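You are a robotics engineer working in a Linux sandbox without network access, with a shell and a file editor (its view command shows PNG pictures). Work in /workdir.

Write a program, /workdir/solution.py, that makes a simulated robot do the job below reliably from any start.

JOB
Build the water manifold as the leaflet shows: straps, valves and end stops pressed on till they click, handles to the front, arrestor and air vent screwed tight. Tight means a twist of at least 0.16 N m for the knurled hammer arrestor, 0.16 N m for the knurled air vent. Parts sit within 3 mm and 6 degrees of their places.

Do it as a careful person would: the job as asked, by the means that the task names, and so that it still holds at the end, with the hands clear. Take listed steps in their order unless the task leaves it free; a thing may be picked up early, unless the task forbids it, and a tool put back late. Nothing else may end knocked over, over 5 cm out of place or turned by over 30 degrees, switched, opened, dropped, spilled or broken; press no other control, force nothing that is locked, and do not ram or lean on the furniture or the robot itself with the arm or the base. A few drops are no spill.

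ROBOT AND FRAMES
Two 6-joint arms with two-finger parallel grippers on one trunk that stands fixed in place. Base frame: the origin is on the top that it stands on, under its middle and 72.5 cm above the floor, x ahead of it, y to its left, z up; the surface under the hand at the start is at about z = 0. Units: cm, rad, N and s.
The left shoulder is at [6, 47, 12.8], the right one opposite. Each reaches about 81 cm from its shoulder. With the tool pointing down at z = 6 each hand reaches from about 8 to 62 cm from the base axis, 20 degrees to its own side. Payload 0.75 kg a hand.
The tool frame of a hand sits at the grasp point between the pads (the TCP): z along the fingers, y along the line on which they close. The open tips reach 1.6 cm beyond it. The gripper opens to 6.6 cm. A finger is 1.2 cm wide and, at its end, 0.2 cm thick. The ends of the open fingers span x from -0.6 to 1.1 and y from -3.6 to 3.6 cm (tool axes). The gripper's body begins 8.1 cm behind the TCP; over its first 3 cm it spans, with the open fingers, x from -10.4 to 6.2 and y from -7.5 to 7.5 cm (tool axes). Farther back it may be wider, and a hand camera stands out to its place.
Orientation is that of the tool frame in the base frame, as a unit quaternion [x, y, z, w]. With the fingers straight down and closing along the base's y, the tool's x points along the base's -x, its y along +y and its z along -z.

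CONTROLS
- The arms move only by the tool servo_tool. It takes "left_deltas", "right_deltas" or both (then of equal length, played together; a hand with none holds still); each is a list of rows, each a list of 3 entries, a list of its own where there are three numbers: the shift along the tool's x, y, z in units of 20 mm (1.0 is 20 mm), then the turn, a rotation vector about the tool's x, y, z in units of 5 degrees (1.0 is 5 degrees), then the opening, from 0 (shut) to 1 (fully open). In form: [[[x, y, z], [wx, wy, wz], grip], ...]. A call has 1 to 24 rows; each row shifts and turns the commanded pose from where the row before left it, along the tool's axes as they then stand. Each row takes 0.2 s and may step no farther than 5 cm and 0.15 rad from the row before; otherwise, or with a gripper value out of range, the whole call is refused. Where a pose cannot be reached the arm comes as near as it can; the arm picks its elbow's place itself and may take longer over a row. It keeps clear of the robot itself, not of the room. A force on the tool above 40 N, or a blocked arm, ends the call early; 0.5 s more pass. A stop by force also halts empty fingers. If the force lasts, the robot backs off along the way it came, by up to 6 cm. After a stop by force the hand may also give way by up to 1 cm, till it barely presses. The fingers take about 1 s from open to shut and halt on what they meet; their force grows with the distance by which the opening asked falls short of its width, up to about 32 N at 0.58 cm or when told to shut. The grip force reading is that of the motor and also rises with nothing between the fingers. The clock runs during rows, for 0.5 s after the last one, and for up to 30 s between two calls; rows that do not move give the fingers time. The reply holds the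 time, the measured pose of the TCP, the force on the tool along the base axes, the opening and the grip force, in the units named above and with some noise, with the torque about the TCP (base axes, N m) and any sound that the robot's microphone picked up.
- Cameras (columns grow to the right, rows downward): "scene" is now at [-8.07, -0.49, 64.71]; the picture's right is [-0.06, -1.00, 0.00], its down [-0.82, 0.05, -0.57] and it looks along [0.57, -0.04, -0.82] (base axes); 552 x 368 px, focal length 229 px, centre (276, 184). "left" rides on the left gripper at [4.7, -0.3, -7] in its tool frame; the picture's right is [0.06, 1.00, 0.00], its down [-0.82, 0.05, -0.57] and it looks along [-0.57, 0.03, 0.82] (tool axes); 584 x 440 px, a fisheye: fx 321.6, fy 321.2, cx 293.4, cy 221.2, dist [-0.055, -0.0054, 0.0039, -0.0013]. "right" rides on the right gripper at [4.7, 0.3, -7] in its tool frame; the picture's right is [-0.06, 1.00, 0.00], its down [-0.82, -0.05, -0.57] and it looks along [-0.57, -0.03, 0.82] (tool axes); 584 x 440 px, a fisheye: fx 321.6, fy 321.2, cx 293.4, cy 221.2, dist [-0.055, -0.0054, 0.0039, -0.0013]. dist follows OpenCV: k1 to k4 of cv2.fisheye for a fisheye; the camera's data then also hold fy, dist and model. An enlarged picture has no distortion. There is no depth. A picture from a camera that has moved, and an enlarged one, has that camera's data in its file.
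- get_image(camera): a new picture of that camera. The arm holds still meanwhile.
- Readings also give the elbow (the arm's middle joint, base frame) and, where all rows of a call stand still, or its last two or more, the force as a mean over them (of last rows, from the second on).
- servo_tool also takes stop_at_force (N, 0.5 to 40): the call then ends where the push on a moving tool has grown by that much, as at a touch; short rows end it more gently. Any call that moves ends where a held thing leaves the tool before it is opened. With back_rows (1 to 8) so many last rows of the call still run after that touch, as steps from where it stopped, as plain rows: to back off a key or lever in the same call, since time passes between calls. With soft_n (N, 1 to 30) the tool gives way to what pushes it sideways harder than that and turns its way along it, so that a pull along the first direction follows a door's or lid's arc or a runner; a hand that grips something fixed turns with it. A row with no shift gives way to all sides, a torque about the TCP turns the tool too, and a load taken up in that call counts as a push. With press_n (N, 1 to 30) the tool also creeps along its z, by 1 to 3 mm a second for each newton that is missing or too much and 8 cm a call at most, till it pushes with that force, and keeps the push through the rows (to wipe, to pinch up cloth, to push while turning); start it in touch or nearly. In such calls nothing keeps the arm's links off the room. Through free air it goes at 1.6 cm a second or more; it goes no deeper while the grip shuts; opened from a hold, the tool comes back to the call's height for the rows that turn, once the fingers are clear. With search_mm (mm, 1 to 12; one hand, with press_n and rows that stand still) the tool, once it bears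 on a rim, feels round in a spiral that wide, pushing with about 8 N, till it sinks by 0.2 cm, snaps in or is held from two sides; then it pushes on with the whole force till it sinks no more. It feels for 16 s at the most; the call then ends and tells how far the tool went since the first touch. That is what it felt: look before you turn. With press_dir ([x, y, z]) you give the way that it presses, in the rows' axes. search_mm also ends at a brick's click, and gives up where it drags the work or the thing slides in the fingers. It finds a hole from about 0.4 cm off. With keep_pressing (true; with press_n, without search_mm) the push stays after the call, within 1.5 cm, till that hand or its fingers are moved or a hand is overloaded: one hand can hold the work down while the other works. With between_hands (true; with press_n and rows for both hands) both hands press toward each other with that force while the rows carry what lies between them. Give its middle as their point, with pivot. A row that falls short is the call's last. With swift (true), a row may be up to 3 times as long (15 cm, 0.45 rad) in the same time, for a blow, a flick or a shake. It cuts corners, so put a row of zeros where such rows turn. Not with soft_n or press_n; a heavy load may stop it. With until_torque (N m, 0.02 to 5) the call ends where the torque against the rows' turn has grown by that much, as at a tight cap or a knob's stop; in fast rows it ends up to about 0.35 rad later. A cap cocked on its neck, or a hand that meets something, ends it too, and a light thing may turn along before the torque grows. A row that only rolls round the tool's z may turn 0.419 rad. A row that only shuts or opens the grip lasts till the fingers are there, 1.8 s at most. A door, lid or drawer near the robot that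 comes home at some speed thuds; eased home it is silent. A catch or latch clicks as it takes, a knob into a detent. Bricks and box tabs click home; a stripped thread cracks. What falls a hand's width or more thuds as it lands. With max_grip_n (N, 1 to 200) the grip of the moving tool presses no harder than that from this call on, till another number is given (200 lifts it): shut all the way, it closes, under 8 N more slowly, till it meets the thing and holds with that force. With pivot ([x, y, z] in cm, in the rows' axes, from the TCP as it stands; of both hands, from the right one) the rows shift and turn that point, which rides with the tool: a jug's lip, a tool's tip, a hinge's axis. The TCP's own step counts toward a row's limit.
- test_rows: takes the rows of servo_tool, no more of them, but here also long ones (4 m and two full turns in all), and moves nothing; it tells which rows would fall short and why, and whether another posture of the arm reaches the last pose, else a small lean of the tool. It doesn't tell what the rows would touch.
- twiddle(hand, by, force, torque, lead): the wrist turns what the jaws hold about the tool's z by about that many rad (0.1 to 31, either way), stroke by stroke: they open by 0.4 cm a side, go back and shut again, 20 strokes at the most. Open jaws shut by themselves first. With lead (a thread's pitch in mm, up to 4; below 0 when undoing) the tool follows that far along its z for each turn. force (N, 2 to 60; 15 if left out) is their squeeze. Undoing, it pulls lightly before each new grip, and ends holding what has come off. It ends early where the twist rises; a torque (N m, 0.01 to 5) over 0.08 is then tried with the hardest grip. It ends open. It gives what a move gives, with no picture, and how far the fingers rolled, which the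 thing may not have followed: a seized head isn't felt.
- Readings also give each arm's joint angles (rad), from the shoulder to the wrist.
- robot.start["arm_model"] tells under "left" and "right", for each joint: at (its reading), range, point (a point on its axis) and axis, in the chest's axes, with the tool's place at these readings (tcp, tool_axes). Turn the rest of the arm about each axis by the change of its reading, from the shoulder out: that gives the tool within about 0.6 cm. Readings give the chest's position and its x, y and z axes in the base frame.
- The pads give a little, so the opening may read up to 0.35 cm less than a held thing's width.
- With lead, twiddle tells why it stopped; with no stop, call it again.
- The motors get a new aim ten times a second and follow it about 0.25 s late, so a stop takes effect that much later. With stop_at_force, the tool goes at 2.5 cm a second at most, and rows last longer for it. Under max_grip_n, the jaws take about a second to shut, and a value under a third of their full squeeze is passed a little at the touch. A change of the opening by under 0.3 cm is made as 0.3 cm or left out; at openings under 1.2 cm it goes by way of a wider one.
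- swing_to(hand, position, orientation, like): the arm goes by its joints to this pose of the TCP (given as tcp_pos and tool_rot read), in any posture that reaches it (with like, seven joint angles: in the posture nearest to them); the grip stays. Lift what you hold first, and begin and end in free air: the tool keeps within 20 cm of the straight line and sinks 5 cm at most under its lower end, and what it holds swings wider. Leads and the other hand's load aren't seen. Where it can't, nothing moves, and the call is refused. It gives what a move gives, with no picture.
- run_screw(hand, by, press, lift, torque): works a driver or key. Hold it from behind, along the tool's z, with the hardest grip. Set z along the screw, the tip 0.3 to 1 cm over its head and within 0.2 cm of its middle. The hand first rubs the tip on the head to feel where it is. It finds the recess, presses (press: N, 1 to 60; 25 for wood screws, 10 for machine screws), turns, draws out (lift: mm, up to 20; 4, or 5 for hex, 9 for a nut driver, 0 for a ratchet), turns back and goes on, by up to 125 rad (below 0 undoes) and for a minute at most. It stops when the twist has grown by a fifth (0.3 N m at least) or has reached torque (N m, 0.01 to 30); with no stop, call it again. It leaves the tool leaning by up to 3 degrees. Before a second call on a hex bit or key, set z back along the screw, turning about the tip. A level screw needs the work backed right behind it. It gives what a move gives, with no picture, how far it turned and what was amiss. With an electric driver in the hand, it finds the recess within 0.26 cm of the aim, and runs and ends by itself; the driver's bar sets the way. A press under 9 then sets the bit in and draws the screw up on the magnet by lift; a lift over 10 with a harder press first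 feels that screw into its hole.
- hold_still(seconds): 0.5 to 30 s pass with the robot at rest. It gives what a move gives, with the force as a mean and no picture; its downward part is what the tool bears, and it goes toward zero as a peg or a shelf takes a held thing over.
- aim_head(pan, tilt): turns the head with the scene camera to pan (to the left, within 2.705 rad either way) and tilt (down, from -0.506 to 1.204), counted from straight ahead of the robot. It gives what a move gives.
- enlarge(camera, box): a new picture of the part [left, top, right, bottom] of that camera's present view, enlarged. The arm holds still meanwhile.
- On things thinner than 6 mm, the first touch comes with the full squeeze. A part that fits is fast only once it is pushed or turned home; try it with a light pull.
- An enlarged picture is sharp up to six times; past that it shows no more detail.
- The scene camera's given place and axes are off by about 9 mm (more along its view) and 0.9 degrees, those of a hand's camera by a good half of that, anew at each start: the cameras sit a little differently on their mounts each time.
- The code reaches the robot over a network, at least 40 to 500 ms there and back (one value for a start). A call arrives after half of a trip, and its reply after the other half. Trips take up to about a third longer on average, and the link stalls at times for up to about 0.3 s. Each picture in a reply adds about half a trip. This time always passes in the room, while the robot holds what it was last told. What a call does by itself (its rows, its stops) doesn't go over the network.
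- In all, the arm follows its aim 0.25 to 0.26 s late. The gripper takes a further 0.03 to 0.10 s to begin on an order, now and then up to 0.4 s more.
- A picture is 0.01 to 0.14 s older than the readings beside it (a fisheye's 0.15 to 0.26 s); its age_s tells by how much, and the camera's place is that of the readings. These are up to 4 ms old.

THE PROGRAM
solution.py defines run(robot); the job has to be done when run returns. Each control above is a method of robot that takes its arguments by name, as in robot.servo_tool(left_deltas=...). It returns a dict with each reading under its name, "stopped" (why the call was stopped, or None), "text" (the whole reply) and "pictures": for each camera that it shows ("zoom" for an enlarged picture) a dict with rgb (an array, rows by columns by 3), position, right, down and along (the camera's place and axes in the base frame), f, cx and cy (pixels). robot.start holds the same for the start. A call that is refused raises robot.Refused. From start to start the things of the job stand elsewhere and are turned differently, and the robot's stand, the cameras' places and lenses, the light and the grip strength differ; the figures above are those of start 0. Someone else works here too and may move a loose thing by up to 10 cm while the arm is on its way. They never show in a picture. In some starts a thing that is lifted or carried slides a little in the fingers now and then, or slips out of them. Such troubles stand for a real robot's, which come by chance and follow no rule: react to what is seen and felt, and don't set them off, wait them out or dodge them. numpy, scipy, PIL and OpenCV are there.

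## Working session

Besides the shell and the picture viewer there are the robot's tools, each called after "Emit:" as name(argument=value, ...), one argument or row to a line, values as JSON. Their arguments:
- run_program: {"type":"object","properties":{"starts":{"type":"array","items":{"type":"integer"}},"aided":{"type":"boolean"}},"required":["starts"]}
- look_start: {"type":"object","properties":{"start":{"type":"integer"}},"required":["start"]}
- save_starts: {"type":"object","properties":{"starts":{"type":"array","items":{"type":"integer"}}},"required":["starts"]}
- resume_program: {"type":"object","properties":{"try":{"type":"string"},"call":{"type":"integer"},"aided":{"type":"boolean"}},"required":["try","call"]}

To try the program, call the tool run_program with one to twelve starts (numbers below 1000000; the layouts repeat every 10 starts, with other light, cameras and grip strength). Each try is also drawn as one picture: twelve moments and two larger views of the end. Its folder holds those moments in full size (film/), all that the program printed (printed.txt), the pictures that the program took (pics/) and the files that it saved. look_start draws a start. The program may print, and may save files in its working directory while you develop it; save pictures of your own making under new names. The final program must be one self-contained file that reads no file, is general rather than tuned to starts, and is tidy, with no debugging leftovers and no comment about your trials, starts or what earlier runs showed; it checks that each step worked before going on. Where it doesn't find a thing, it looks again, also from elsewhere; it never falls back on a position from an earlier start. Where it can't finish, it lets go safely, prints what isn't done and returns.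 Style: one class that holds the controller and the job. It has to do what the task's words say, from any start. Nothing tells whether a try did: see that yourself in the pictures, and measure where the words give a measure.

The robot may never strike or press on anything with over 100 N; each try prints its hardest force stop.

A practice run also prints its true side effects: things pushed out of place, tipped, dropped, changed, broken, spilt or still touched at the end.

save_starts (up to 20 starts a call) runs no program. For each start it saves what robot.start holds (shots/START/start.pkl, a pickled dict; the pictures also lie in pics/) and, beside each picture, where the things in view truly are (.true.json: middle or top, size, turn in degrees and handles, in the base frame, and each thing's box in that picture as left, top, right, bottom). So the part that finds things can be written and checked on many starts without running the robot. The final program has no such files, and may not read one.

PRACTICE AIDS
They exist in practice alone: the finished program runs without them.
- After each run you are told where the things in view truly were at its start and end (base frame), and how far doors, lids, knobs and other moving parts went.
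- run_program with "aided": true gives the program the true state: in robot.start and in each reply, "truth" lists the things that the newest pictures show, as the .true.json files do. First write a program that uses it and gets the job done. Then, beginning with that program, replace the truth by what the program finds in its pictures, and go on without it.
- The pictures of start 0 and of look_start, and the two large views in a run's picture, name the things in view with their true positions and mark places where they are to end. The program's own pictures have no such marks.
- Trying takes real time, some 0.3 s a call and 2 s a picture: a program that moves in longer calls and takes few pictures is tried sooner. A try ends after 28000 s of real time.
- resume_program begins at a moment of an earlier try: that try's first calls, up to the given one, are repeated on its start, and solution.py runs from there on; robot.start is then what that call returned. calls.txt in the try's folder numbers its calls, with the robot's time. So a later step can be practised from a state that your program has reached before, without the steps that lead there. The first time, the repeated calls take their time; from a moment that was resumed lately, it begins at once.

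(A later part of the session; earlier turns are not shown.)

```bash
cd /workdir && cat src/55_plan* src/60_control*
```

```text
# ---------------------------------------------------------------- reach and room

DOWN = pose(rot=np.diag([-1.0, 1, -1]))
OPEN = 6.6
WAIST = 1.325  # when its first joint reads more than this, an arm meets the stand
GUARD = [(x, side * y, z) for side in (1, -1)  # points of the hand that the robot keeps away from its pedestal
         for x, y, z in ((0, 3.3, 0.3), (1.8, 5.4, -5.5), (-1.8, 5.6, -5.5), (-9.6, 1.2, -12), (4.2, 1, -10))]


def parking(chain):
    return pose((34, math.copysign(50, chain.shoulder[1]), 28)) @ DOWN


def within(points, low, high):
    """For each box, given by two corners, which of the points lie in it."""
    inside = True
    for k in range(3):
        inside = inside & (points[:, k] > low[..., k, None]) & (points[:, k] < high[..., k, None])
    return inside


def clearance(items, points, floor=0):
    """The least room that solids made of blocks leave to some points and to the table."""
    world = compose(items)
    margin = np.where(world.material[:-1] == OPAQUE, 0.3, 0)
    room = world.blocks[..., 2].min(1) - margin - floor
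    low, high = world.blocks.min(1) - 2, world.blocks.max(1) + 2
    points = points[within(points, low.min(0), high.max(0))]
    piece, point = np.nonzero(within(points, low, high))
    gaps = (np.einsum('kfc,kc->kf', world.normal[piece], points[point]) - world.level[piece]).max(1)
    return min(room.min(), (gaps - margin[piece]).min(initial=2))


def room_at(chain, q, width, points, load=None):
    """The clearance of the hand and forearm in a posture, and of the box around a part that it carries."""
    *hand, _, forearm = arm_shape(chain, q, width)
    if load:
        box = Record(blocks=load.solid.bounds[None], cones=np.zeros((0, 9)), materials=np.array([BLACK]))
        hand.append((box, hand[-1][1] @ load.local))
    return clearance([*hand, forearm], points)


def ease(chain, q):
    """How far a posture keeps from the joints' limits, a straight elbow or wrist and the robot's body (rad)."""
    if q is None:
        return -1.0
    both = np.array([q, q - chain.zero])
    least = min((both - chain.limits[:, 0]).min(), (chain.limits[:, 1] - both).min(), q[2] - 0.4, q[4] - 0.2,
                3 * (WAIST - abs(both[1, 0])))
    if least > 0 and q[2] > 1.9:
        x, y, z = (apply(forward(chain, both[1])[0], GUARD) - chain.shoulder * (1, 1, 0)).T
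        least = min(least, (np.hypot(x, y) - np.interp(z, (6, 13, 17), (13.8, 11.5, 6))).min() / 10)
    return least


def raised(chain, q, height):
    """A posture with the hand so much higher, and as much nearer to the shoulder as that takes."""
    tool = forward(chain, q)[0]
    inward = unit((chain.shoulder - tool[:3, 3]) * (1, 1, 0))
    for way in np.arange(0, 2 * height, 0.5):
        found = inverse(chain, pose(Z * height + inward * way) @ tool)
        if ease(chain, found) >= min(ease(chain, q), 0.05):
            return found
    return q


def paced(chain, postures, stride):
    """Postures along a way, one for each row: `stride` cm apart, and closer at both ends."""
    postures = np.array(postures)
    fine = np.concatenate([np.linspace(a, b, 12, endpoint=False) for a, b in zip(postures, postures[1:])] + [postures[-1:]])
    tools = forward(chain, fine)[0]
    gone = np.r_[0, np.cumsum([max(np.linalg.norm(twist[:3]) / stride, np.linalg.norm(twist[3:]) / 0.11, 1e-6)
                               for twist in map(offset, tools[1:], tools)])]
    count = int(gone[-1]) + 3
    speeds = np.minimum(np.minimum(np.arange(1, count + 1) / 2, np.arange(count, 0, -1) / 3), 1)
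    marks = np.cumsum(speeds) / speeds.sum() * gone[-1]
    return np.array([np.interp(marks, gone, joint) for joint in fine.T]).T


def awkwardness(chain, tool, width, points, lift):
    """How hard it is for a hand to work at a pose, to lift it and to draw back from it; inf if it cannot."""
    postures = []
    for at in (tool, lifted(tool, lift), tool @ pose(-Z * 5)):
        postures.append(inverse(chain, at))
        if ease(chain, postures[-1]) < 0.03:
            return np.inf
    room = room_at(chain, postures[0], width, points)
    if room >= 0.15:
        room = min(room + 0.3, *(room_at(chain, q, width, points) for q in postures[1:]))
    if room < 0.15:
        return np.inf
    cramped = 4 * max(0.3 - min(ease(chain, q) for q in postures), 0) + 2 * max(0.9 - room, 0)
    return cramped + 0.1 * abs(postures[0][3]) + 0.05 * abs(postures[0][5])


def spun(shape, at, turns):
    """A solid's pose in several evenly spaced headings."""
    middle = apply(at, Z * shape.bounds[:, 2].mean())
    return [pose(middle) @ turned(Z, 2 * math.pi * k / turns) @ pose(-middle) @ at for k in range(turns)]


def grasp_pose(height, yaw, tilt, depth):
    """The tool's pose in a part's frame: the part's axis passes between the pads, `depth` beyond the TCP."""
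    return pose(Z * height) @ turned(Z, yaw) @ turned(Y, -tilt) @ DOWN @ pose((-0.3 * depth, 0, -depth))


# ---------------------------------------------------------------- the leaflet's plan

def handling(holds, entry, force, **others):
    """How a kind of part is held and fitted.

    holds: the heights at which it can be gripped, each with its width there and the number of directions around it.
    These, the depths and the tilts of the grasp come with the best first. turns: in how many headings it looks the
    same. entry: how high over its place it meets its seat. force: how hard it is pressed."""
    usual = dict(turns=24, depths=(0.3, 1), tilts=(20, 10, 0, 30, -10, 35), clicks=False, screwed=False,
                 both_ends=False, slim=True)
    return Record(**{**usual, **others}, holds=holds, entry=entry, force=force)


def round_holds(width, *heights):
    return [(height, width, 24) for height in heights]


ANY_TILT = (20, 10, 30, 0, 40, -10, 50, -20, -30, 55, -45, 60, -50)
HANDLING = {
    'bar': handling([(2.1, 2.56, 2), (3.9, 1.54, 24)], 1.2, 6, turns=1, tilts=(0, 10, 20, -10, 30, -20, 40), slim=False),
    'strap': handling([(1.5, 2.38, 2)], 1.3, 26, turns=2, tilts=(10, 0, 20, -10, 30, -20), clicks=True, slim=False),
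    'vent': handling(round_holds(3.56, 4.6, 5.3), 1.3, 6, tilts=(0,), depths=(0,), screwed=True),
    'arrestor': handling(round_holds(2.66, 7.5, 6), 1.3, 6, tilts=(0,), depths=(0,), screwed=True),
    'valve': handling(round_holds(2.68, 4.4, 5.3, 5.7), 2.2, 26, turns=1, clicks=True, both_ends=True),
    'stop': handling(round_holds(2.66, 1.8, 2.4), 2.2, 26, clicks=True),
    'pipe': handling(round_holds(1.54, 5.5, 7, 8), 2.2, 12, tilts=ANY_TILT[:10], both_ends=True)}


def handling_of(thing):
    return HANDLING[thing.name.split()[-1]]


def make_seat(name, base, at):
    """A place for a part: on the part in another seat, or else on the table."""
    return Record(name=name, base=base, at=at, part=None, done=False)


def place_of(seat):
    return seat.at if seat.base is None else located(seat.base.part) @ seat.at


def leaflet_seats():
    """All seats, in the order of the leaflet's steps."""
    def port(name, bar, number, height=2.55):
        return make_seat(name, bar, pose(((number - 3) * PORT_PITCH, 0, height)))

    board = make_seat('board', None, pose())
    blue = make_seat('blue bar', board, pose((0, BAR_ROW, 2.9)))
    red = make_seat('red bar', board, pose((0, -BAR_ROW, 2.9)))
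    straps = [make_seat('strap', board, pose((x, 0, 5.5)) @ turned(Z, math.pi / 2)) for x in (POST_X, -POST_X)]
    blue_valves = [port('blue valve', blue, number) for number in (4, 3, 2, 1)]
    red_valves = [port('red valve', red, number) for number in (1, 2)]
    return [board, blue, red, *straps, port('vent', red, 5, 2.7), port('arrestor', blue, 5, 2.7),
            *blue_valves, *red_valves, port('end stop', red, 3), port('end stop', red, 4),
            *[make_seat('blue pipe', valve, pose(Z * 3.95)) for valve in blue_valves],
            *[make_seat('red pipe', valve, pose(Z * 3.95)) for valve in red_valves[::-1]]]


# ---------------------------------------------------------------- the controller and the job

ON_TABLE = np.array([1, 1, 0.02, 0.004, 0.004, 0.15])
WIDE = (100, 0, 484, 330)  # the part of a hand camera's picture that is enlarged
TIGHT = 0.3  # N m, well over what is asked


class Setback(Exception):
    """A step did not go as planned and has to be taken anew."""


class ManifoldBuilder:
    def __init__(self, robot):
        self.robot = robot
        self.belief = Record(cov=np.zeros((0, 0)), bodies=[])
        self.parts, self.seats, self.refuted = [], leaflet_seats(), []
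        self.clicked, self.board_shift = False, np.zeros(3)
        self.arms = [self.new_arm(side, robot.start) for side in ('left', 'right')]
        self.fixtures = [(MAST, pose())] + [(PEDESTAL, pose(arm.chain.shoulder * (1, 1, 0))) for arm in self.arms]
        self.head = add_body(self.belief, np.zeros(6), local=pose())
        self.scene = add_body(self.belief, [0.5, 0.5, 0.9] + [0.012] * 3, name='scene', parent=self.head, local=pose())
        self.take_in(robot.start)

    def new_arm(self, side, start):
        chain = make_chain(start['arm_model'][side], np.array(start['chest position']))
        q = np.array(start[f'{side}_joint angles'])[JOINTS] * chain.sign
        arm = add_body(self.belief, ARM_DOUBT, side=side, nominal=chain, chain=chain, q=q,
                       error=np.zeros(len(ARM_DOUBT)), play=np.zeros((2, 6)), grip=OPEN, command=None, parked=False,
                       load=None, span=0, origin=None)
        mount = inv(forward(chain, q)[0]) @ camera_pose(start['pictures'][side])
        arm.camera = add_body(self.belief, [0.35] * 3 + [0.006] * 3, name=side, parent=arm, local=mount)
        arm.fingers = [add_body(self.belief, [], name='finger', parent=arm, local=pose(), solid=shape)
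                       for shape in FINGERS.values()]
        return arm

    # ------------------------------------------------------------ moving

    def call(self, control, **arguments):
        try:
            reply = getattr(self.robot, control)(**arguments)
        except self.robot.Refused as refusal:
            raise Setback(f'{control} was refused: {refusal}') from refusal
        if 't' in reply:
            self.take_in(reply)
        self.clicked |= any(sound in str(reply.get('heard')) for sound in ('snap', 'click'))
        return reply

    def take_in(self, reading):
        for arm in self.arms:
            q = np.array(reading[f'{arm.side}_joint angles'])[JOINTS] * arm.nominal.sign
            rates = jacobian(arm.nominal, q)[:3]
            finer = reading[f'{arm.side}_tcp_pos'] - forward(arm.nominal, q)[0][:3, 3]
            arm_moved(self.belief, arm, q + rates.T @ np.linalg.solve(rates @ rates.T + 100 * np.eye(3), finer))
            arm.width, arm.twist = reading[f'{arm.side}_width'], reading[f'{arm.side}_ft_torque'][2]
            for finger, side in zip(arm.fingers, FINGERS):
                finger.local = pose(Y * side * arm.width / 2)

    def lead(self, arm, q, direction):
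        """How far the command must lead each joint, against weight and friction, to move it in a direction."""
        load = leverage(arm.chain, q) * (0, 1, 1, 0, 0, 0)
        friction = np.maximum(0.005 + np.abs(load) * (0, 0.006, 0.003, 0, 0, 0) + arm.play[1], 0.002)
        return arm.play[0] - 0.011 * load + direction * friction

    def anchor(self, arm):
        """Commands the hand to stay where it is, which ends a push and makes the commanded pose known again."""
        here, home = arm.q + self.lead(arm, arm.q, 0), inverse(arm.nominal, parking(arm.nominal))
        for share in (0, 0.004, 0.015, 0.04, 0.1):
            aim = here + share * (home - here)
            arm.command = forward(arm.nominal, aim)[0]
            with contextlib.suppress(Setback):
                self.call('swing_to', hand=arm.side, position=arm.command[:3, 3].tolist(),
                          orientation=Rotation.from_matrix(arm.command[:3, :3]).as_quat().tolist(),
                          like=np.insert(aim * arm.chain.sign, 2, 0).tolist())
                return
        raise Setback(f'the {arm.side} arm is stuck')

    def send(self, arm, commands, **options):
        """Plays commanded poses as rows. Returns whether they were stopped."""
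        rows = []
        for command in commands:
            step = offset(inv(arm.command) @ command, pose())
            most = 0.4 if np.abs(step[:5]).max() < 1e-9 else 0.145
            count = int(max(np.linalg.norm(step[:3]) / 4.5, np.linalg.norm(step[3:]) / most)) + 1
            for k in range(count):
                shift = exp_rot(-step[3:] * k / count) @ step[:3] / count
                rows.append([(shift / 2).round(7).tolist(), (step[3:] / count / (5 * DEG)).round(7).tolist(),
                             arm.grip / OPEN])
            arm.command = command
        arm.parked = False
        for first in range(0, len(rows), 24):
            reply = self.call('servo_tool', **{f'{arm.side}_deltas': rows[first:first + 24]}, **options)
            if reply['stopped'] or 'out of reach' in reply['text']:
                self.anchor(arm)
                return True
        return False

    def follow(self, arm, postures):
        """Takes the arm through true postures, allowing for the play of its joints and learning it."""
        if any(q is None for q in postures):
            raise Setback('out of reach')
        at, commands = arm.q, []
        for q in postures:
            q = angles_as_read(arm, q)
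            moving = np.abs(q - at) > 0.0007
            direction = np.sign(q - at) * moving
            at = np.where(moving, q, at)
            commands.append(forward(arm.nominal, at + self.lead(arm, at, direction))[0])
        if self.send(arm, commands + commands[-1:]):
            raise Setback('the arm was stopped on its way')
        missed = np.clip(at - arm.q, -0.02, 0.02) * moving
        arm.play += [0.65 * missed, 0.3 * missed * direction]

    def settle(self, arm, tool, within, points=(0, 0, 0)):
        """Corrects the arm until points that ride on the tool are where that pose would put them, above all sideways."""
        for attempt in range(9):
            error = (apply(located(arm), points) - apply(tool, points)) * (1, 1, 0.4)
            if np.linalg.norm(error, axis=-1).max() < (within * (1 + attempt / 8) if attempt < 7 else 0.35):
                return
            self.follow(arm, [inverse(arm.chain, tool)])
        raise Setback('the hand does not get to its place')

    def glide(self, arm, tool):
        """Moves the hand along a straight line, as far as it reaches."""
        start = located(arm)
        way = offset(tool, start)
        postures = [inverse(arm.chain, nudged(start, way * k)) for k in np.linspace(0, 1, 5)]
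        postures = list(itertools.takewhile(lambda q: q is not None, postures))
        if len(postures) < 3:
            raise Setback('out of reach')
        self.follow(arm, paced(arm.chain, postures, 1.5))

    def obstacles(self, *without):
        things = [(part.solid, located(part)) for part in self.parts if part not in without]
        return np.asfortranarray(np.concatenate([apply(at, shape.skin) for shape, at in things + self.fixtures]))

    def travel(self, arm, tool):
        """Takes the hand to a pose, as high over the things on the table as need be. The other one makes way."""
        for other in self.arms:
            if other is not arm and not other.parked and other.command is not None:
                self.park(other)
        self.swing(arm, tool)

    def swing(self, arm, tool):
        start, goal = true_angles(arm, arm.q), inverse(arm.chain, tool)
        if goal is None:
            raise Setback('out of reach')
        points, best = self.obstacles(arm.load), (-np.inf, None)
        width = arm.width if arm.load else max(arm.width, arm.grip)
        ends = [room_at(arm.chain, q, width, points, arm.load) for q in (start, goal)]
        for height in (0, 3, 6, 10, 15, 21):
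            way = paced(arm.chain, [start, raised(arm.chain, start, height), raised(arm.chain, goal, height), goal], 1.5)
            steps = np.arange(len(way))
            needed = np.minimum(1.9, np.minimum(ends[0] + 0.25 * steps, ends[1] + 0.25 * steps[::-1]) - 0.3)
            spare = min(room_at(arm.chain, q, width, points, arm.load) - need for q, need in zip(way, needed))
            best = max(best, (spare, way), key=lambda item: item[0])
            if spare >= 0:
                break
        self.follow(arm, paced(arm.chain, [start, *best[1]], 3.5))

    def park(self, arm):
        if not arm.parked:
            self.swing(arm, parking(arm.chain))
            arm.parked = True

    def set_grip(self, arm, width):
        arm.grip = min(width, OPEN)
        self.send(arm, [arm.command] * (3 if width else 4))

    def roll(self, arm, angle, step=0.39, **options):
        """Turns the last joint alone. Returns whether it was stopped."""
        count = math.ceil(abs(angle) / step) or 1
        return self.send(arm, [arm.command @ turned(Z, angle * (k + 1) / count) for k in range(count)], **options)

    def press(self, arm, force, rows, **options):
        """Pushes straight down. The push lasts until the arm is anchored."""
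        down = located(arm)[:3, :3].T @ -Z
        self.send(arm, [arm.command] * rows, press_n=force, press_dir=down.tolist(), **options)
```

```bash
cd /workdir && cat src/70_sense*
```

```text
    # ------------------------------------------------------------ looking

    def picture(self, camera, box=None):
        if box is None:
            return self.call('get_image', camera=camera)['pictures'][camera]
        return self.call('enlarge', camera=camera, box=[int(v) for v in box])['pictures']['zoom']

    def hand_view(self, arm):
        return make_view(self.picture(arm.side, WIDE), located(arm.camera))

    def panorama(self):
        """A sharp view of the whole work area from the head."""
        whole = self.picture('scene')
        self.head.local = camera_pose(whole)
        corners = project(make_view(whole, self.head.local), [(-6, 40, 0), (-6, -40, 0), (58, 45, 10), (58, -45, 10)])
        low, high = np.maximum(corners.min(0), 0), np.minimum(corners.max(0), whole['rgb'].shape[1::-1])
        spans = [((a, (a + b) / 2 + 2), ((a + b) / 2 - 2, b)) for a, b in zip(low, high)]
        tiles = [self.picture('scene', (xs[0], ys[0], xs[1], ys[1])) for xs, ys in itertools.product(*spans)]
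        return make_view(mosaic(whole, tiles), located(self.scene))

    def hiding(self, camera):
        """The parts of the robot that may stand in a camera's way."""
        return self.fixtures + [item for arm in self.arms if arm.camera is not camera
                                for item in arm_shape(arm.chain, true_angles(arm, arm.q), arm.width)]

    def shown(self, camera):
        return self.parts + (camera.parent.fingers if camera.parent.chain else [])

    def canvas(self, view, camera, without=()):
        things = [(body.solid, located(body)) for body in self.shown(camera) if body not in without]
        return make_canvas(view, self.hiding(camera) + things)

    def match(self, view, camera, rough=()):
        """Brings the belief into line with a view; notes for each part how much shows and how well it matched."""
        shown = self.shown(camera)
        wanted = [body for body in shown if body.name != 'leaflet' or camera is self.scene]
        counts, shares = register(self.belief, view, camera, shown, self.hiding(camera), wanted, rough)
        for body, count, share in zip(shown, counts, shares):
            body.seen, body.fit = count, share
        view.pose = located(camera)

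    def family(self, part):
        return [other for other in self.parts if rides_on(other, part)]

    def agreement(self, part):
        """How well a part, with all that it bears, matched the last view; 1 if too little of it showed."""
        family = self.family(part)
        seen = sum(other.seen for other in family)
        return sum(other.seen * other.fit for other in family) / seen if seen > 12 else 1.0

    def unsettle(self, part, shift):
        """Allows for a part having slid by about so much, in the fingers or on what it stands on."""
        if part.parent in self.arms:
            loosen(self.belief, part, (shift, 0.02, shift, 0.005, shift / 4, 0.01), located(part.parent))
        else:
            size = np.ptp(part.solid.bounds, axis=0).max()
            loosen(self.belief, part, (shift, shift, 0.01, 0.002, 0.002, 2 * shift / size))

    def look(self, arm, *needed):
        """Matches a new picture of a hand's camera. The load and the needed parts are also sought farther off."""
        view = self.hand_view(arm)
        needed = [part for part in (arm.load, *needed) if part]
        for part in needed:
            self.unsettle(part, 0.15 if part is arm.load else 0.04)
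        before = memo(self.belief)
        self.match(view, arm.camera)
        for part in needed:
            score, after = self.agreement(part), memo(self.belief)
            if score < 0.9:
                recall(self.belief, before)
                self.unsettle(part, 0.8)
                self.match(view, arm.camera, [self.family(part)])
                if not score + 0.08 < self.agreement(part) < 1:
                    recall(self.belief, after)
        for part in needed:
            if self.agreement(part) < 0.42:
                recall(self.belief, before)
                if part is not arm.load and part.name != 'board':
                    self.refuted.append(middle_of(part))
                    self.forget(part)
                    self.seek(view, arm.camera)
                raise Setback(f'the {part.name} is not where it was thought to be')

    # ------------------------------------------------------------ finding the parts

    @property
    def board(self):
        return self.seats[0].part

    def missing(self):
        stock = Counter([seat.name for seat in self.seats] + ['rack', 'leaflet'])
        return list((stock - Counter(part.name for part in self.parts)).elements())

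    def add_part(self, name, at, parent, doubt):
        part = add_body(self.belief, np.zeros(6), name=name, solid=KINDS[name].solid, local=at, seen=0, fit=0)
        attach(self.belief, part, parent, at, doubt)
        self.parts.append(part)
        return part

    def forget(self, part):
        for other in self.family(part):
            self.parts.remove(other)
        for seat in self.seats:
            if seat.part not in self.parts:
                seat.part, seat.done = None, False
        for arm in self.arms:
            if arm.load is part:
                arm.load = None

    def seek(self, view, camera):
        """Searches a view for the parts that are missing, the large ones first."""
        def possible(points, level):
            if level:
                return (np.abs(apply(inv(located(self.board)), points)[..., :2]) < (18, 8.5)).all(-1)
            far, wide = (100, 30) if 'leaflet' in names else (66, 52)
            return (points[..., 0] > -12) & (points[..., 0] < far) & (np.abs(points[..., 1]) < wide)

        for group in (['board'], ['blue bar', 'red bar', 'rack'], ['leaflet'], HANDLING):
            names = [name for name in self.missing() if name in group or name.split()[-1] in group]
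            if not names:
                continue
            canvas = self.canvas(view, camera)
            for name, at in search(canvas, names, possible, (0, 1.8) if self.refuted and self.board else (0,)):
                middle = apply(at, KINDS[name].solid.bounds.mean(0))
                if camera is self.scene and any(np.linalg.norm(middle - spot) < 1.2 for spot in self.refuted):
                    continue
                part = self.add_part(name, at, None, ON_TABLE * (0.5 if group is HANDLING else 1.5))
                if name == 'board':
                    self.seats[0].part, self.seats[0].done = part, True
                if name == 'rack':
                    self.fill_rack(canvas, part)
            self.match(view, camera)

    def fill_rack(self, canvas, rack):
        """Tells which pipe stands in which hole."""
        options = [(gain_of(canvas, KINDS[name].solid, located(rack) @ hole), name, k)
                   for name in ('blue pipe', 'red pipe') for k, hole in enumerate(HOLES)]
        taken = set()
        for gain, name, k in sorted(options, reverse=True):
            if gain > 0 and k not in taken and name in self.missing():
                self.add_part(name, located(rack) @ HOLES[k], rack, (0.05, 0.05, 0.02, 0.01, 0.01, 0))
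                taken.add(k)

    def refind_board(self, view):
        """Finds the board, with all that is on it, near where it stood."""
        board, family = self.board, self.family(self.board)
        world = compose([(part.solid, inv(located(board)) @ located(part)) for part in family])
        whole = kind(make_solid(world.blocks, world.cones, world.material[:-1]), WOOD,
                     (turned(Z, heading(located(board)[:3, 0]) - 45 * DEG), 90))
        canvas = self.canvas(view, self.scene, family)
        at = proposals(canvas, whole, project(canvas, middle_of(board)).astype(int), 0)
        if at:
            attach(self.belief, board, None, at[0], ON_TABLE)
            self.match(view, self.scene)

    def survey(self):
        """Checks with the head's camera that all is where it is thought to be, and searches for what is not."""
        view = self.panorama()
        if self.parts:
            self.match(view, self.scene)
        if self.board and self.agreement(self.board) < 0.35:
            self.refind_board(view)
        fast = [seat.part for seat in self.seats if seat.done] + [arm.load for arm in self.arms]
        for part in list(self.parts):
            if part in self.parts and part not in fast and self.agreement(part) < 0.3:
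                self.forget(part)
        self.seek(view, self.scene)

    def viewpoint(self, arm, target, bearing):
        """A tool pose from which a hand's camera looks down at a point, as nearly as it can from that bearing."""
        points = self.obstacles()
        for turn, slant in itertools.product((0, 45, -45, 90, -90, 135, -135, 180), (15, 30)):
            camera = pose(target) @ turned(Z, bearing + turn * DEG) @ turned(Y, -slant * DEG) @ pose(Z * 33)
            tool = camera @ pose(rot=np.c_[Y, X, -Z]) @ inv(arm.camera.local)
            q = inverse(arm.chain, tool)
            if ease(arm.chain, q) > 0.1 and room_at(arm.chain, q, OPEN, points) > 1.9:
                return tool
        return None

    def hunt(self, name):
        """Looks for a missing part with the hands' cameras, all over the table and from two sides."""
        last = self.refuted[-1] if self.refuted else np.array([10, 0, 0])
        spots = [np.array([x, y, 0.0]) for x in (10, 28, 46) for y in (-32, -11, 11, 32)]
        spots.sort(key=lambda spot: np.linalg.norm(spot - last))
        for bearing, spot in itertools.product((0, math.pi), [last * (1, 1, 0)] + spots):
            if name not in self.missing():
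                return
            arm = self.arms[int(spot[1] < 0)]
            tool = self.viewpoint(arm, spot, bearing)
            if tool is not None and not arm.load:
                arm.grip = OPEN
                self.travel(arm, tool)
                view = self.hand_view(arm)
                self.match(view, arm.camera)
                self.seek(view, arm.camera)

    def calibrate(self, arm):
        """Lets a hand's camera see the table from two places, which shows how the arm's readings are off."""
        side = math.copysign(1, arm.chain.shoulder[1])
        arm.grip = OPEN
        self.travel(arm, pose((22, side * 14, 23)) @ turned(Z, -side * 50 * DEG) @ DOWN)
        self.match(self.hand_view(arm), arm.camera, [arm.fingers, self.parts])
        arm.grip = 3.6
        self.travel(arm, pose((24, side * 26, 18)) @ turned(Z, -side * 20 * DEG) @ turned(Y, -20 * DEG) @ DOWN)
        self.match(self.hand_view(arm), arm.camera)
```

```bash
cd /workdir && cat src/80_job*
```

```text
    # ------------------------------------------------------------ planning

    def grasps(self, part, starts, **limits):
        """Yields the ways in which a hand can take a part from some poses, in the order of the grasp's price."""
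        how, around = Record(**{**vars(handling_of(part)), **limits}), self.obstacles(part)
        options = sorted((0.12 * k + 0.3 * n + 0.8 * (depth > 0.5) + 1.5 * (hold[1] < how.holds[0][1]), tilt, hold, depth)
                         for k, tilt in enumerate(how.tilts) for n, hold in enumerate(how.holds) for depth in how.depths)
        for (price, tilt, (height, width, count), depth), start in itertools.product(options, starts):
            yaws = np.arange(count) * 2 * math.pi / count
            if abs(start[2, 2]) < 0.5 and count > 2:
                yaws = heading(-start[2]) + np.radians([0, 180, 10, -10, 190, 170])
            for grasp in (grasp_pose(height, yaw, tilt * DEG, depth) for yaw in yaws):
                room = clearance(hand_shape(grasp, width + 0.8), part.solid.skin, -np.inf)
                for arm in self.arms if room > 0.15 else ():
                    cost = price + max(0.4 - room, 0) + awkwardness(arm.chain, start @ grasp, width + 1.4, around, 3.5)
                    if cost < np.inf:
                        yield Record(price=price, cost=cost, arm=arm, part=part, start=start, grasp=grasp,
                                     height=height, width=width)

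    def plan(self, part, grasps, goals, entry, bound=np.inf):
        """The best of the grasps, with the best of the goals to take the part to; None if there is no such move."""
        best, around, known = None, self.obstacles(part), {}
        for move in itertools.takewhile(lambda move: move.price < bound, grasps):
            for goal in goals if move.cost < bound else ():
                tool = goal @ move.grasp
                key = (move.arm, *np.round(tool[:3].ravel(), 2))
                if key not in known:
                    known[key] = awkwardness(move.arm.chain, tool, move.width + 0.8, around, entry + 2)
                if move.cost + known[key] < bound:
                    bound = move.cost + known[key]
                    best = Record(**{**vars(move), 'cost': bound}, goal=goal)
        return best

    def plan_fitting(self, part, starts, place, bound=np.inf):
        how = handling_of(part)
        return self.plan(part, self.grasps(part, starts), spun(part.solid, place, how.turns), how.entry, bound)

    def ways_up(self, part):
        """The poses that a part may be taken to have: a lying valve or pipe can go on with either end."""
        at = located(part)
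        if handling_of(part).both_ends and abs(at[2, 2]) < 0.5:
            return [at, at @ pose(Z * part.solid.bounds[:, 2].max()) @ turned(Y, math.pi)]
        return [at]

    def free_spots(self, part, ample=5):
        """Poses in which a part could stand on the table with room around it, the nearest first."""
        others = cKDTree(self.obstacles(part)[:, :2])
        facing, here = turned(Z, heading(located(self.board)[:3, 0])), middle_of(part)
        spots = []
        for x, y in itertools.product(range(14, 55, 3), range(-36, 37, 3)):
            at = pose((x, y, 0)) @ facing
            room = others.query(apply(at, part.solid.skin[::5])[:, :2])[0].min()
            if room > 2:
                spots.append((np.linalg.norm(at[:3, 3] - here) - 6 * min(room, ample), at))
        chosen = []
        for _, at in sorted(spots, key=lambda spot: spot[0]):
            if all(np.linalg.norm(at[:3, 3] - other[:3, 3]) > 8 for other in chosen):
                chosen.append(at)
        return chosen

    def plan_detour(self, part, place=None):
        """A move that stands a part on a free spot of the table, from which it can go on to a place."""
        grasps = list(self.grasps(part, self.ways_up(part), tilts=ANY_TILT, depths=(0.3, 1)))
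        for spot in self.free_spots(part)[:12] if grasps else ():
            goals = spun(part.solid, spot, 24 if handling_of(part).slim else 2)
            while move := self.plan(part, grasps, goals, 1):
                if place is None or self.plan_fitting(part, [move.goal], place):
                    return move
                goals = [at for at in goals if at[:3, 0] @ move.goal[:3, 0] < 0.5 and handling_of(part).turns < 3]
        return None

    def plan_shunt(self, part):
        """A move that lays a lying part where a hand can stand it up."""
        at = located(part)
        if at[2, 2] > 0.5:
            return None
        grasps = list(self.grasps(part, self.ways_up(part), tilts=(90, 75, -75, 60, -60), depths=(0.6, 1)))
        for spot in self.free_spots(part, 9)[:8] if grasps else ():
            there = pose((spot[:3, 3] - middle_of(part)) * (1, 1, 0)) @ grasps[0].start
            goals = [goal for goal in spun(part.solid, there, 12)
                     if any(move.cost < 1.6 for move in self.grasps(part, [goal], tilts=(55, -50), depths=(1,)))]
            if move := self.plan(part, [move for move in grasps if move.start is grasps[0].start], goals, 1):
                return move
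        return None

    def best_turn(self, arm, places, lift):
        """Of some places for its load, the one that a hand reaches best; or None."""
        around = self.obstacles(arm.load)
        costs = [awkwardness(arm.chain, at @ inv(arm.load.local), arm.width + 0.8, around, lift) for at in places]
        return places[np.argmin(costs)] if min(costs) < np.inf else None

    # ------------------------------------------------------------ handling

    def grasp(self, move):
        """Brings the hand to a part and shuts it on it."""
        arm, part = move.arm, move.part
        needed = [other for other in (part.parent, part) if other and not rides_on(other, self.board)] or [self.board]
        arm.grip, arm.span = min(move.width + 1.8, OPEN), move.width
        self.travel(arm, located(part) @ move.grasp @ pose(-Z * 5))
        self.look(arm, *needed)
        self.glide(arm, located(part) @ move.grasp)
        self.look(arm, *needed)
        self.shut_on(arm, part, move.grasp)

    def shut_on(self, arm, part, grasp):
        self.settle(arm, located(part) @ grasp, 0.12)
        self.set_grip(arm, 0)
        if not -0.5 < arm.width - arm.span < 0.25:
            raise Setback(f'the grip missed the {part.name}')

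    def pick(self, move):
        arm, part = move.arm, move.part
        if not np.allclose(move.start, located(part), atol=0.5):
            attach(self.belief, part, None, move.start, ON_TABLE * 0.3)
        self.grasp(move)
        tool, arm.origin = located(arm), located(part)
        held = inv(tool) @ located(part)
        centred = pose(-Y * apply(held, Z * move.height)[1]) @ held
        attach(self.belief, part, arm, tool @ centred, (0.1, 0.05, 0.1, 0.012, 0.02, 0.02), tool)
        arm.load = part
        self.glide(arm, lifted(tool, 4))
        self.check_load(arm)
        self.look(arm)

    def check_load(self, arm):
        if arm.load and arm.width < arm.span - 0.7:
            name = arm.load.name
            self.refuted.append(middle_of(arm.load))
            self.forget(arm.load)
            raise Setback(f'the {name} has left the fingers')

    def lower(self, arm, place, entry, *needed):
        """Brings the load straight over a place, which may ride on a part, and down to its entry."""
        part = arm.load

        def tool_at(height):
            return lifted(place(), height) @ inv(part.local)

        self.travel(arm, tool_at(entry + 3))
        self.check_load(arm)
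        self.look(arm, *needed)
        self.glide(arm, tool_at(entry + 0.7))
        self.look(arm, *needed)
        foot = part.solid.bounds[::2] * (1, 1, 0)
        self.settle(arm, tool_at(entry + 0.45), 0.14 if 'bar' in part.name else 0.09, apply(part.local, foot))
        for height in np.arange(entry + 0.1, 0.2 if 'bar' in part.name else entry - 0.1, -0.3):
            self.follow(arm, [inverse(arm.chain, tool_at(height))])

    def height_over(self, arm, place):
        return (located(arm) @ arm.load.local)[2, 3] - place[2, 3]

    def release(self, arm):
        self.anchor(arm)
        self.set_grip(arm, max(arm.width, arm.span) + 1)

    def withdraw(self, arm):
        self.glide(arm, located(arm) @ pose(-Z * 5))

    def put_down(self, arm, *wished):
        """Sets the load on the table: where wished, or else on a free spot, or else where it was taken from."""
        part = arm.load
        spots = (spun(part.solid, spot, 24 if handling_of(part).slim else 2) for spot in self.free_spots(part))
        options = (self.best_turn(arm, places, 3) for places in itertools.chain([wished] * len(wished), spots))
        place = next((at for at in options if at is not None), wished[0] if wished else arm.origin)
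        self.lower(arm, lambda: place, 0.3)
        self.press(arm, 3, 6)
        self.check_load(arm)
        attach(self.belief, part, None, pose((located(part) - place)[:3, 3] * (1, 1, 0)) @ place, ON_TABLE * 0.3)
        arm.load = None
        self.release(arm)
        self.withdraw(arm)
        self.look(arm, part)

    def make_reachable(self, part, seat):
        """Slides the board a few cm by its back bar if a hand could hardly work straight over a seat."""
        board, bar, here = self.board, self.seats[1].part, located(self.board)
        others = cKDTree(self.obstacles(*self.family(board))[:, :2])
        rim = apply(here, board.solid.skin)[:, :2]

        def effort(shift):
            board.local = pose(shift) @ here
            cost = min((move.cost for move in self.grasps(part, [place_of(seat)])), default=np.inf)
            board.local = here
            return cost + 0.1 * np.linalg.norm(shift)

        shifts = [np.array([x, y, 0]) for x, y in itertools.product((1.5, 2.5, 3.3, 4), (0, -1, 1))]
        shifts = [shift for shift in shifts if np.linalg.norm(self.board_shift + shift) < 4.2 and
                  others.query(rim + shift[:2])[0].min() > min(0.6, others.query(rim)[0].min() - 0.1)]
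        if effort(np.zeros(3)) < 0.9 or not shifts:
            return
        shift = min(shifts, key=effort)
        move = self.plan_fitting(bar, [located(bar)], pose(shift) @ located(bar))
        if move is None or effort(shift) >= effort(np.zeros(3)):
            return
        self.grasp(move)
        arm, start, gone = move.arm, located(move.arm), np.zeros(3)
        for _ in range(int(np.linalg.norm(shift) / 0.6) + 5):
            if (shift - gone) @ unit(shift) < 0.2 or self.send(arm, [pose(unit(shift - gone) * 0.6) @ arm.command] * 2):
                break
            gone = offset(located(arm), start)[:3] * (1, 1, 0)
        self.board_shift = self.board_shift + gone
        attach(self.belief, board, None, pose(gone) @ located(board), ON_TABLE * 0.4)
        self.release(arm)
        self.withdraw(arm)
        self.look(arm, board)

    # ------------------------------------------------------------ fitting the parts

    def loose(self):
        seated = [seat.part for seat in self.seats]
        return [part for part in self.parts if part not in seated and part.name.split()[-1] in HANDLING]

    def fetch(self, seat):
        """Takes a part for a seat into a hand. One that cannot go straight there is first set down elsewhere."""
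        for _ in range(5):
            parts = [part for part in self.loose() if part.name == seat.name]
            if not parts:
                raise Setback(f'no {seat.name} is to be seen')
            if handling_of(seat).screwed:
                self.make_reachable(parts[0], seat)
            move = None
            for part in parts:
                move = self.plan_fitting(part, self.ways_up(part), place_of(seat), move.cost if move else np.inf) or move
            if move:
                self.pick(move)
                return move.arm
            in_the_way = sorted((part for part in self.loose() if part not in parts),
                                key=lambda part: np.linalg.norm(middle_of(part) - middle_of(parts[0])))
            detours = itertools.chain((self.plan_detour(part, place_of(seat)) for part in parts),
                                      map(self.plan_shunt, parts), map(self.plan_detour, in_the_way[:2]))
            move = next(filter(None, detours), None)
            if move is None:
                break
            self.pick(move)
            self.put_down(move.arm, move.goal)
        raise Setback(f'no hand can take the {seat.name} to its place')

    def engage(self, arm, seat):
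        """Sets the load onto its seat with a light push."""
        part, how, base = arm.load, handling_of(seat), seat.base.part
        for attempt in range(3):
            place = self.best_turn(arm, spun(part.solid, place_of(seat), how.turns), how.entry + 2)
            if place is None:
                break
            local = inv(located(base)) @ place
            self.lower(arm, lambda: located(base) @ local, how.entry, self.board)
            self.clicked = False
            self.press(arm, min(how.force, 10), 8, **({'search_mm': 4} if attempt else {}))
            self.check_load(arm)
            if self.height_over(arm, place_of(seat)) < how.entry - 0.35:
                seat.part, seat.at, arm.load = part, local, None
                attach(self.belief, part, base, lifted(place_of(seat), 0.55 * how.screwed), (0.03,) * 3 + (0.003,) * 3)
                return
            self.anchor(arm)
            self.glide(arm, lifted(located(arm), 3))
        self.put_down(arm)
        raise Setback(f'the {part.name} did not go on')

    def press_home(self, arm, seat):
        how = handling_of(seat)
        if how.clicks:
            for force in (how.force, how.force, 30, 30, 30):
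                if not self.clicked:
                    self.press(arm, force, 6)
        else:
            self.press(arm, how.force, 4)
        self.release(arm)
        return self.clicked or not how.clicks

    def roll_range(self, arm, part):
        """The widest span of the last joint in which the hand touches nothing."""
        q, points = true_angles(arm, arm.q), self.obstacles(part)
        angles = np.linspace(-2.8, 2.8, 29)
        free = [room_at(arm.chain, np.r_[q[:5], angle], arm.width + 1, points) > 0.2 for angle in angles]
        spans = [list(group) for ok, group in itertools.groupby(zip(free, angles), lambda item: item[0]) if ok]
        if not spans or max(map(len, spans)) < 8:
            raise Setback(f'there is no room to turn the {part.name}')
        span = max(spans, key=len)
        return span[0][1], span[-1][1]

    def screw_home(self, arm, seat):
        """Runs a part down its thread stroke by stroke, following it with a light push, and tightens it."""
        part, how = seat.part, handling_of(seat)
        low, high = self.roll_range(arm, part)
        for _ in range(int(32 / (high - 0.7 - low)) + 1):
            axis = inv(located(arm)) @ located(part)
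            aligned = np.linalg.norm(apply(axis, [Z * 0, Z * 8])[:, :2], axis=1).max() < 0.4
            if aligned and low - 0.2 < arm.q[5] < high - 1.2:
                begin = arm.q[5]
                stopped = self.roll(arm, high - 0.7 - begin, 0.3, press_n=4, until_torque=0.2)
                part.local = lifted(part.local, -min(0.029 * (arm.q[5] - begin), max(part.local[2, 3] - seat.at[2, 3], 0)))
                if stopped and self.tighten(arm):
                    self.release(arm)
                    return True
            self.release(arm)
            self.roll(arm, low - arm.q[5])
            loosen(self.belief, part, (0.02, 0.02, 0.1, 0, 0, 0))
            self.look(arm, self.board)
            held = inv(located(part)) @ located(arm)
            self.shut_on(arm, part, pose(Z * how.holds[0][0], aligning(held[:3, 2], -Z) @ held[:3, :3]))
        self.release(arm)
        return False

    def tighten(self, arm):
        """Turns on in small steps until the wrist bears the full twist; its own friction adds about 0.08 N m."""
        for _ in range(10):
            if arm.q[5] > 2.9:
                break
            self.send(arm, [arm.command @ turned(Z, 0.07)] * 3)
            if arm.twist > TIGHT + 0.08:
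                return True
        return arm.twist > TIGHT

    def misfit(self, seat):
        """How far any corner of a part is from where it belongs."""
        corners = seat.part.solid.bounds
        return np.linalg.norm(apply(located(seat.part), corners) - apply(place_of(seat), corners), axis=1).max()

    def fill(self, seat):
        """Fits a part into a seat, or takes it up where an earlier attempt ended, and checks it."""
        how = handling_of(seat)
        if seat.part is None:
            arm = next((arm for arm in self.arms if arm.load), None)
            if arm and arm.load.name != seat.name:
                self.put_down(arm)
            arm = arm if arm and arm.load else self.fetch(seat)
            self.engage(arm, seat)
        else:
            move = self.plan(seat.part, self.grasps(seat.part, [located(seat.part)]), [place_of(seat)], 0)
            if move is None:
                raise Setback(f'no hand can get at the {seat.name}')
            arm = move.arm
            self.grasp(move)
            self.settle(arm, place_of(seat) @ move.grasp, 0.08, apply(inv(move.grasp), seat.part.solid.bounds))
        part = seat.part
        home = self.screw_home(arm, seat) if how.screwed else self.press_home(arm, seat)
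        self.withdraw(arm)
        size = np.ptp(part.solid.bounds, axis=0).max()
        loosen(self.belief, part, (0.06, 0.06, 0.3, 0.1 / size, 0.3 / size, 0.05 * (how.turns == 1) * (size < 10)), located(part))
        self.look(arm, self.board)
        if part.seen > 12 and part.fit < 0.35 and not (home and (how.clicks or how.screwed)):
            self.refuted.append(middle_of(part))
            self.forget(part)
            raise Setback(f'the {seat.name} has not stayed in its place')
        if not home or self.misfit(seat) > 0.28 and not (how.clicks or how.screwed):
            if 'bar' in seat.name:
                seat.part = None
            raise Setback(f'the {seat.name} is not home')
        seat.done = True

    def recover(self, seat):
        """Takes the hands out of the way and has a new look at everything."""
        for arm in self.arms:
            if not arm.parked:
                with contextlib.suppress(Setback):
                    self.check_load(arm)
                if arm.load or arm.grip:
                    self.anchor(arm)
                else:
                    self.release(arm)
                self.park(arm)
        self.survey()
        for name in dict.fromkeys(['board', seat.name]):
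            self.hunt(name)

    def finish(self, seat):
        """Tries a step several times. Returns whether it is done."""
        for attempt in range(6):
            try:
                if attempt:
                    self.recover(seat)
                if not self.board:
                    raise Setback('the board is not to be seen')
                if not seat.done:
                    self.fill(seat)
                return True
            except Setback as setback:
                print(f'{seat.name}: {setback}')
        return False

    def prepare(self):
        for arm in self.arms:
            self.anchor(arm)
            self.park(arm)
        self.call('aim_head', pan=0, tilt=1.05)
        self.survey()
        for arm in self.arms:
            self.calibrate(arm)
        for name in self.missing():
            if name != 'leaflet':
                self.hunt(name)

    def wind_up(self):
        for arm in self.arms:
            try:
                self.anchor(arm)
                if arm.load:
                    self.put_down(arm)
                elif not arm.grip:
                    self.set_grip(arm, arm.width + 1)
                self.park(arm)
            except Setback as setback:
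                print(f'{arm.side} hand: {setback}')

    def build(self):
        try:
            self.prepare()
        except Setback as setback:
            print(f'looking around: {setback}')
        for seat in self.seats:
            if not self.finish(seat):
                break
        self.wind_up()
        undone = [seat.name for seat in self.seats if not seat.done]
        print('Not done: ' + ', '.join(undone) if undone else 'The manifold is built.')


def run(robot):
    ManifoldBuilder(robot).build()
```

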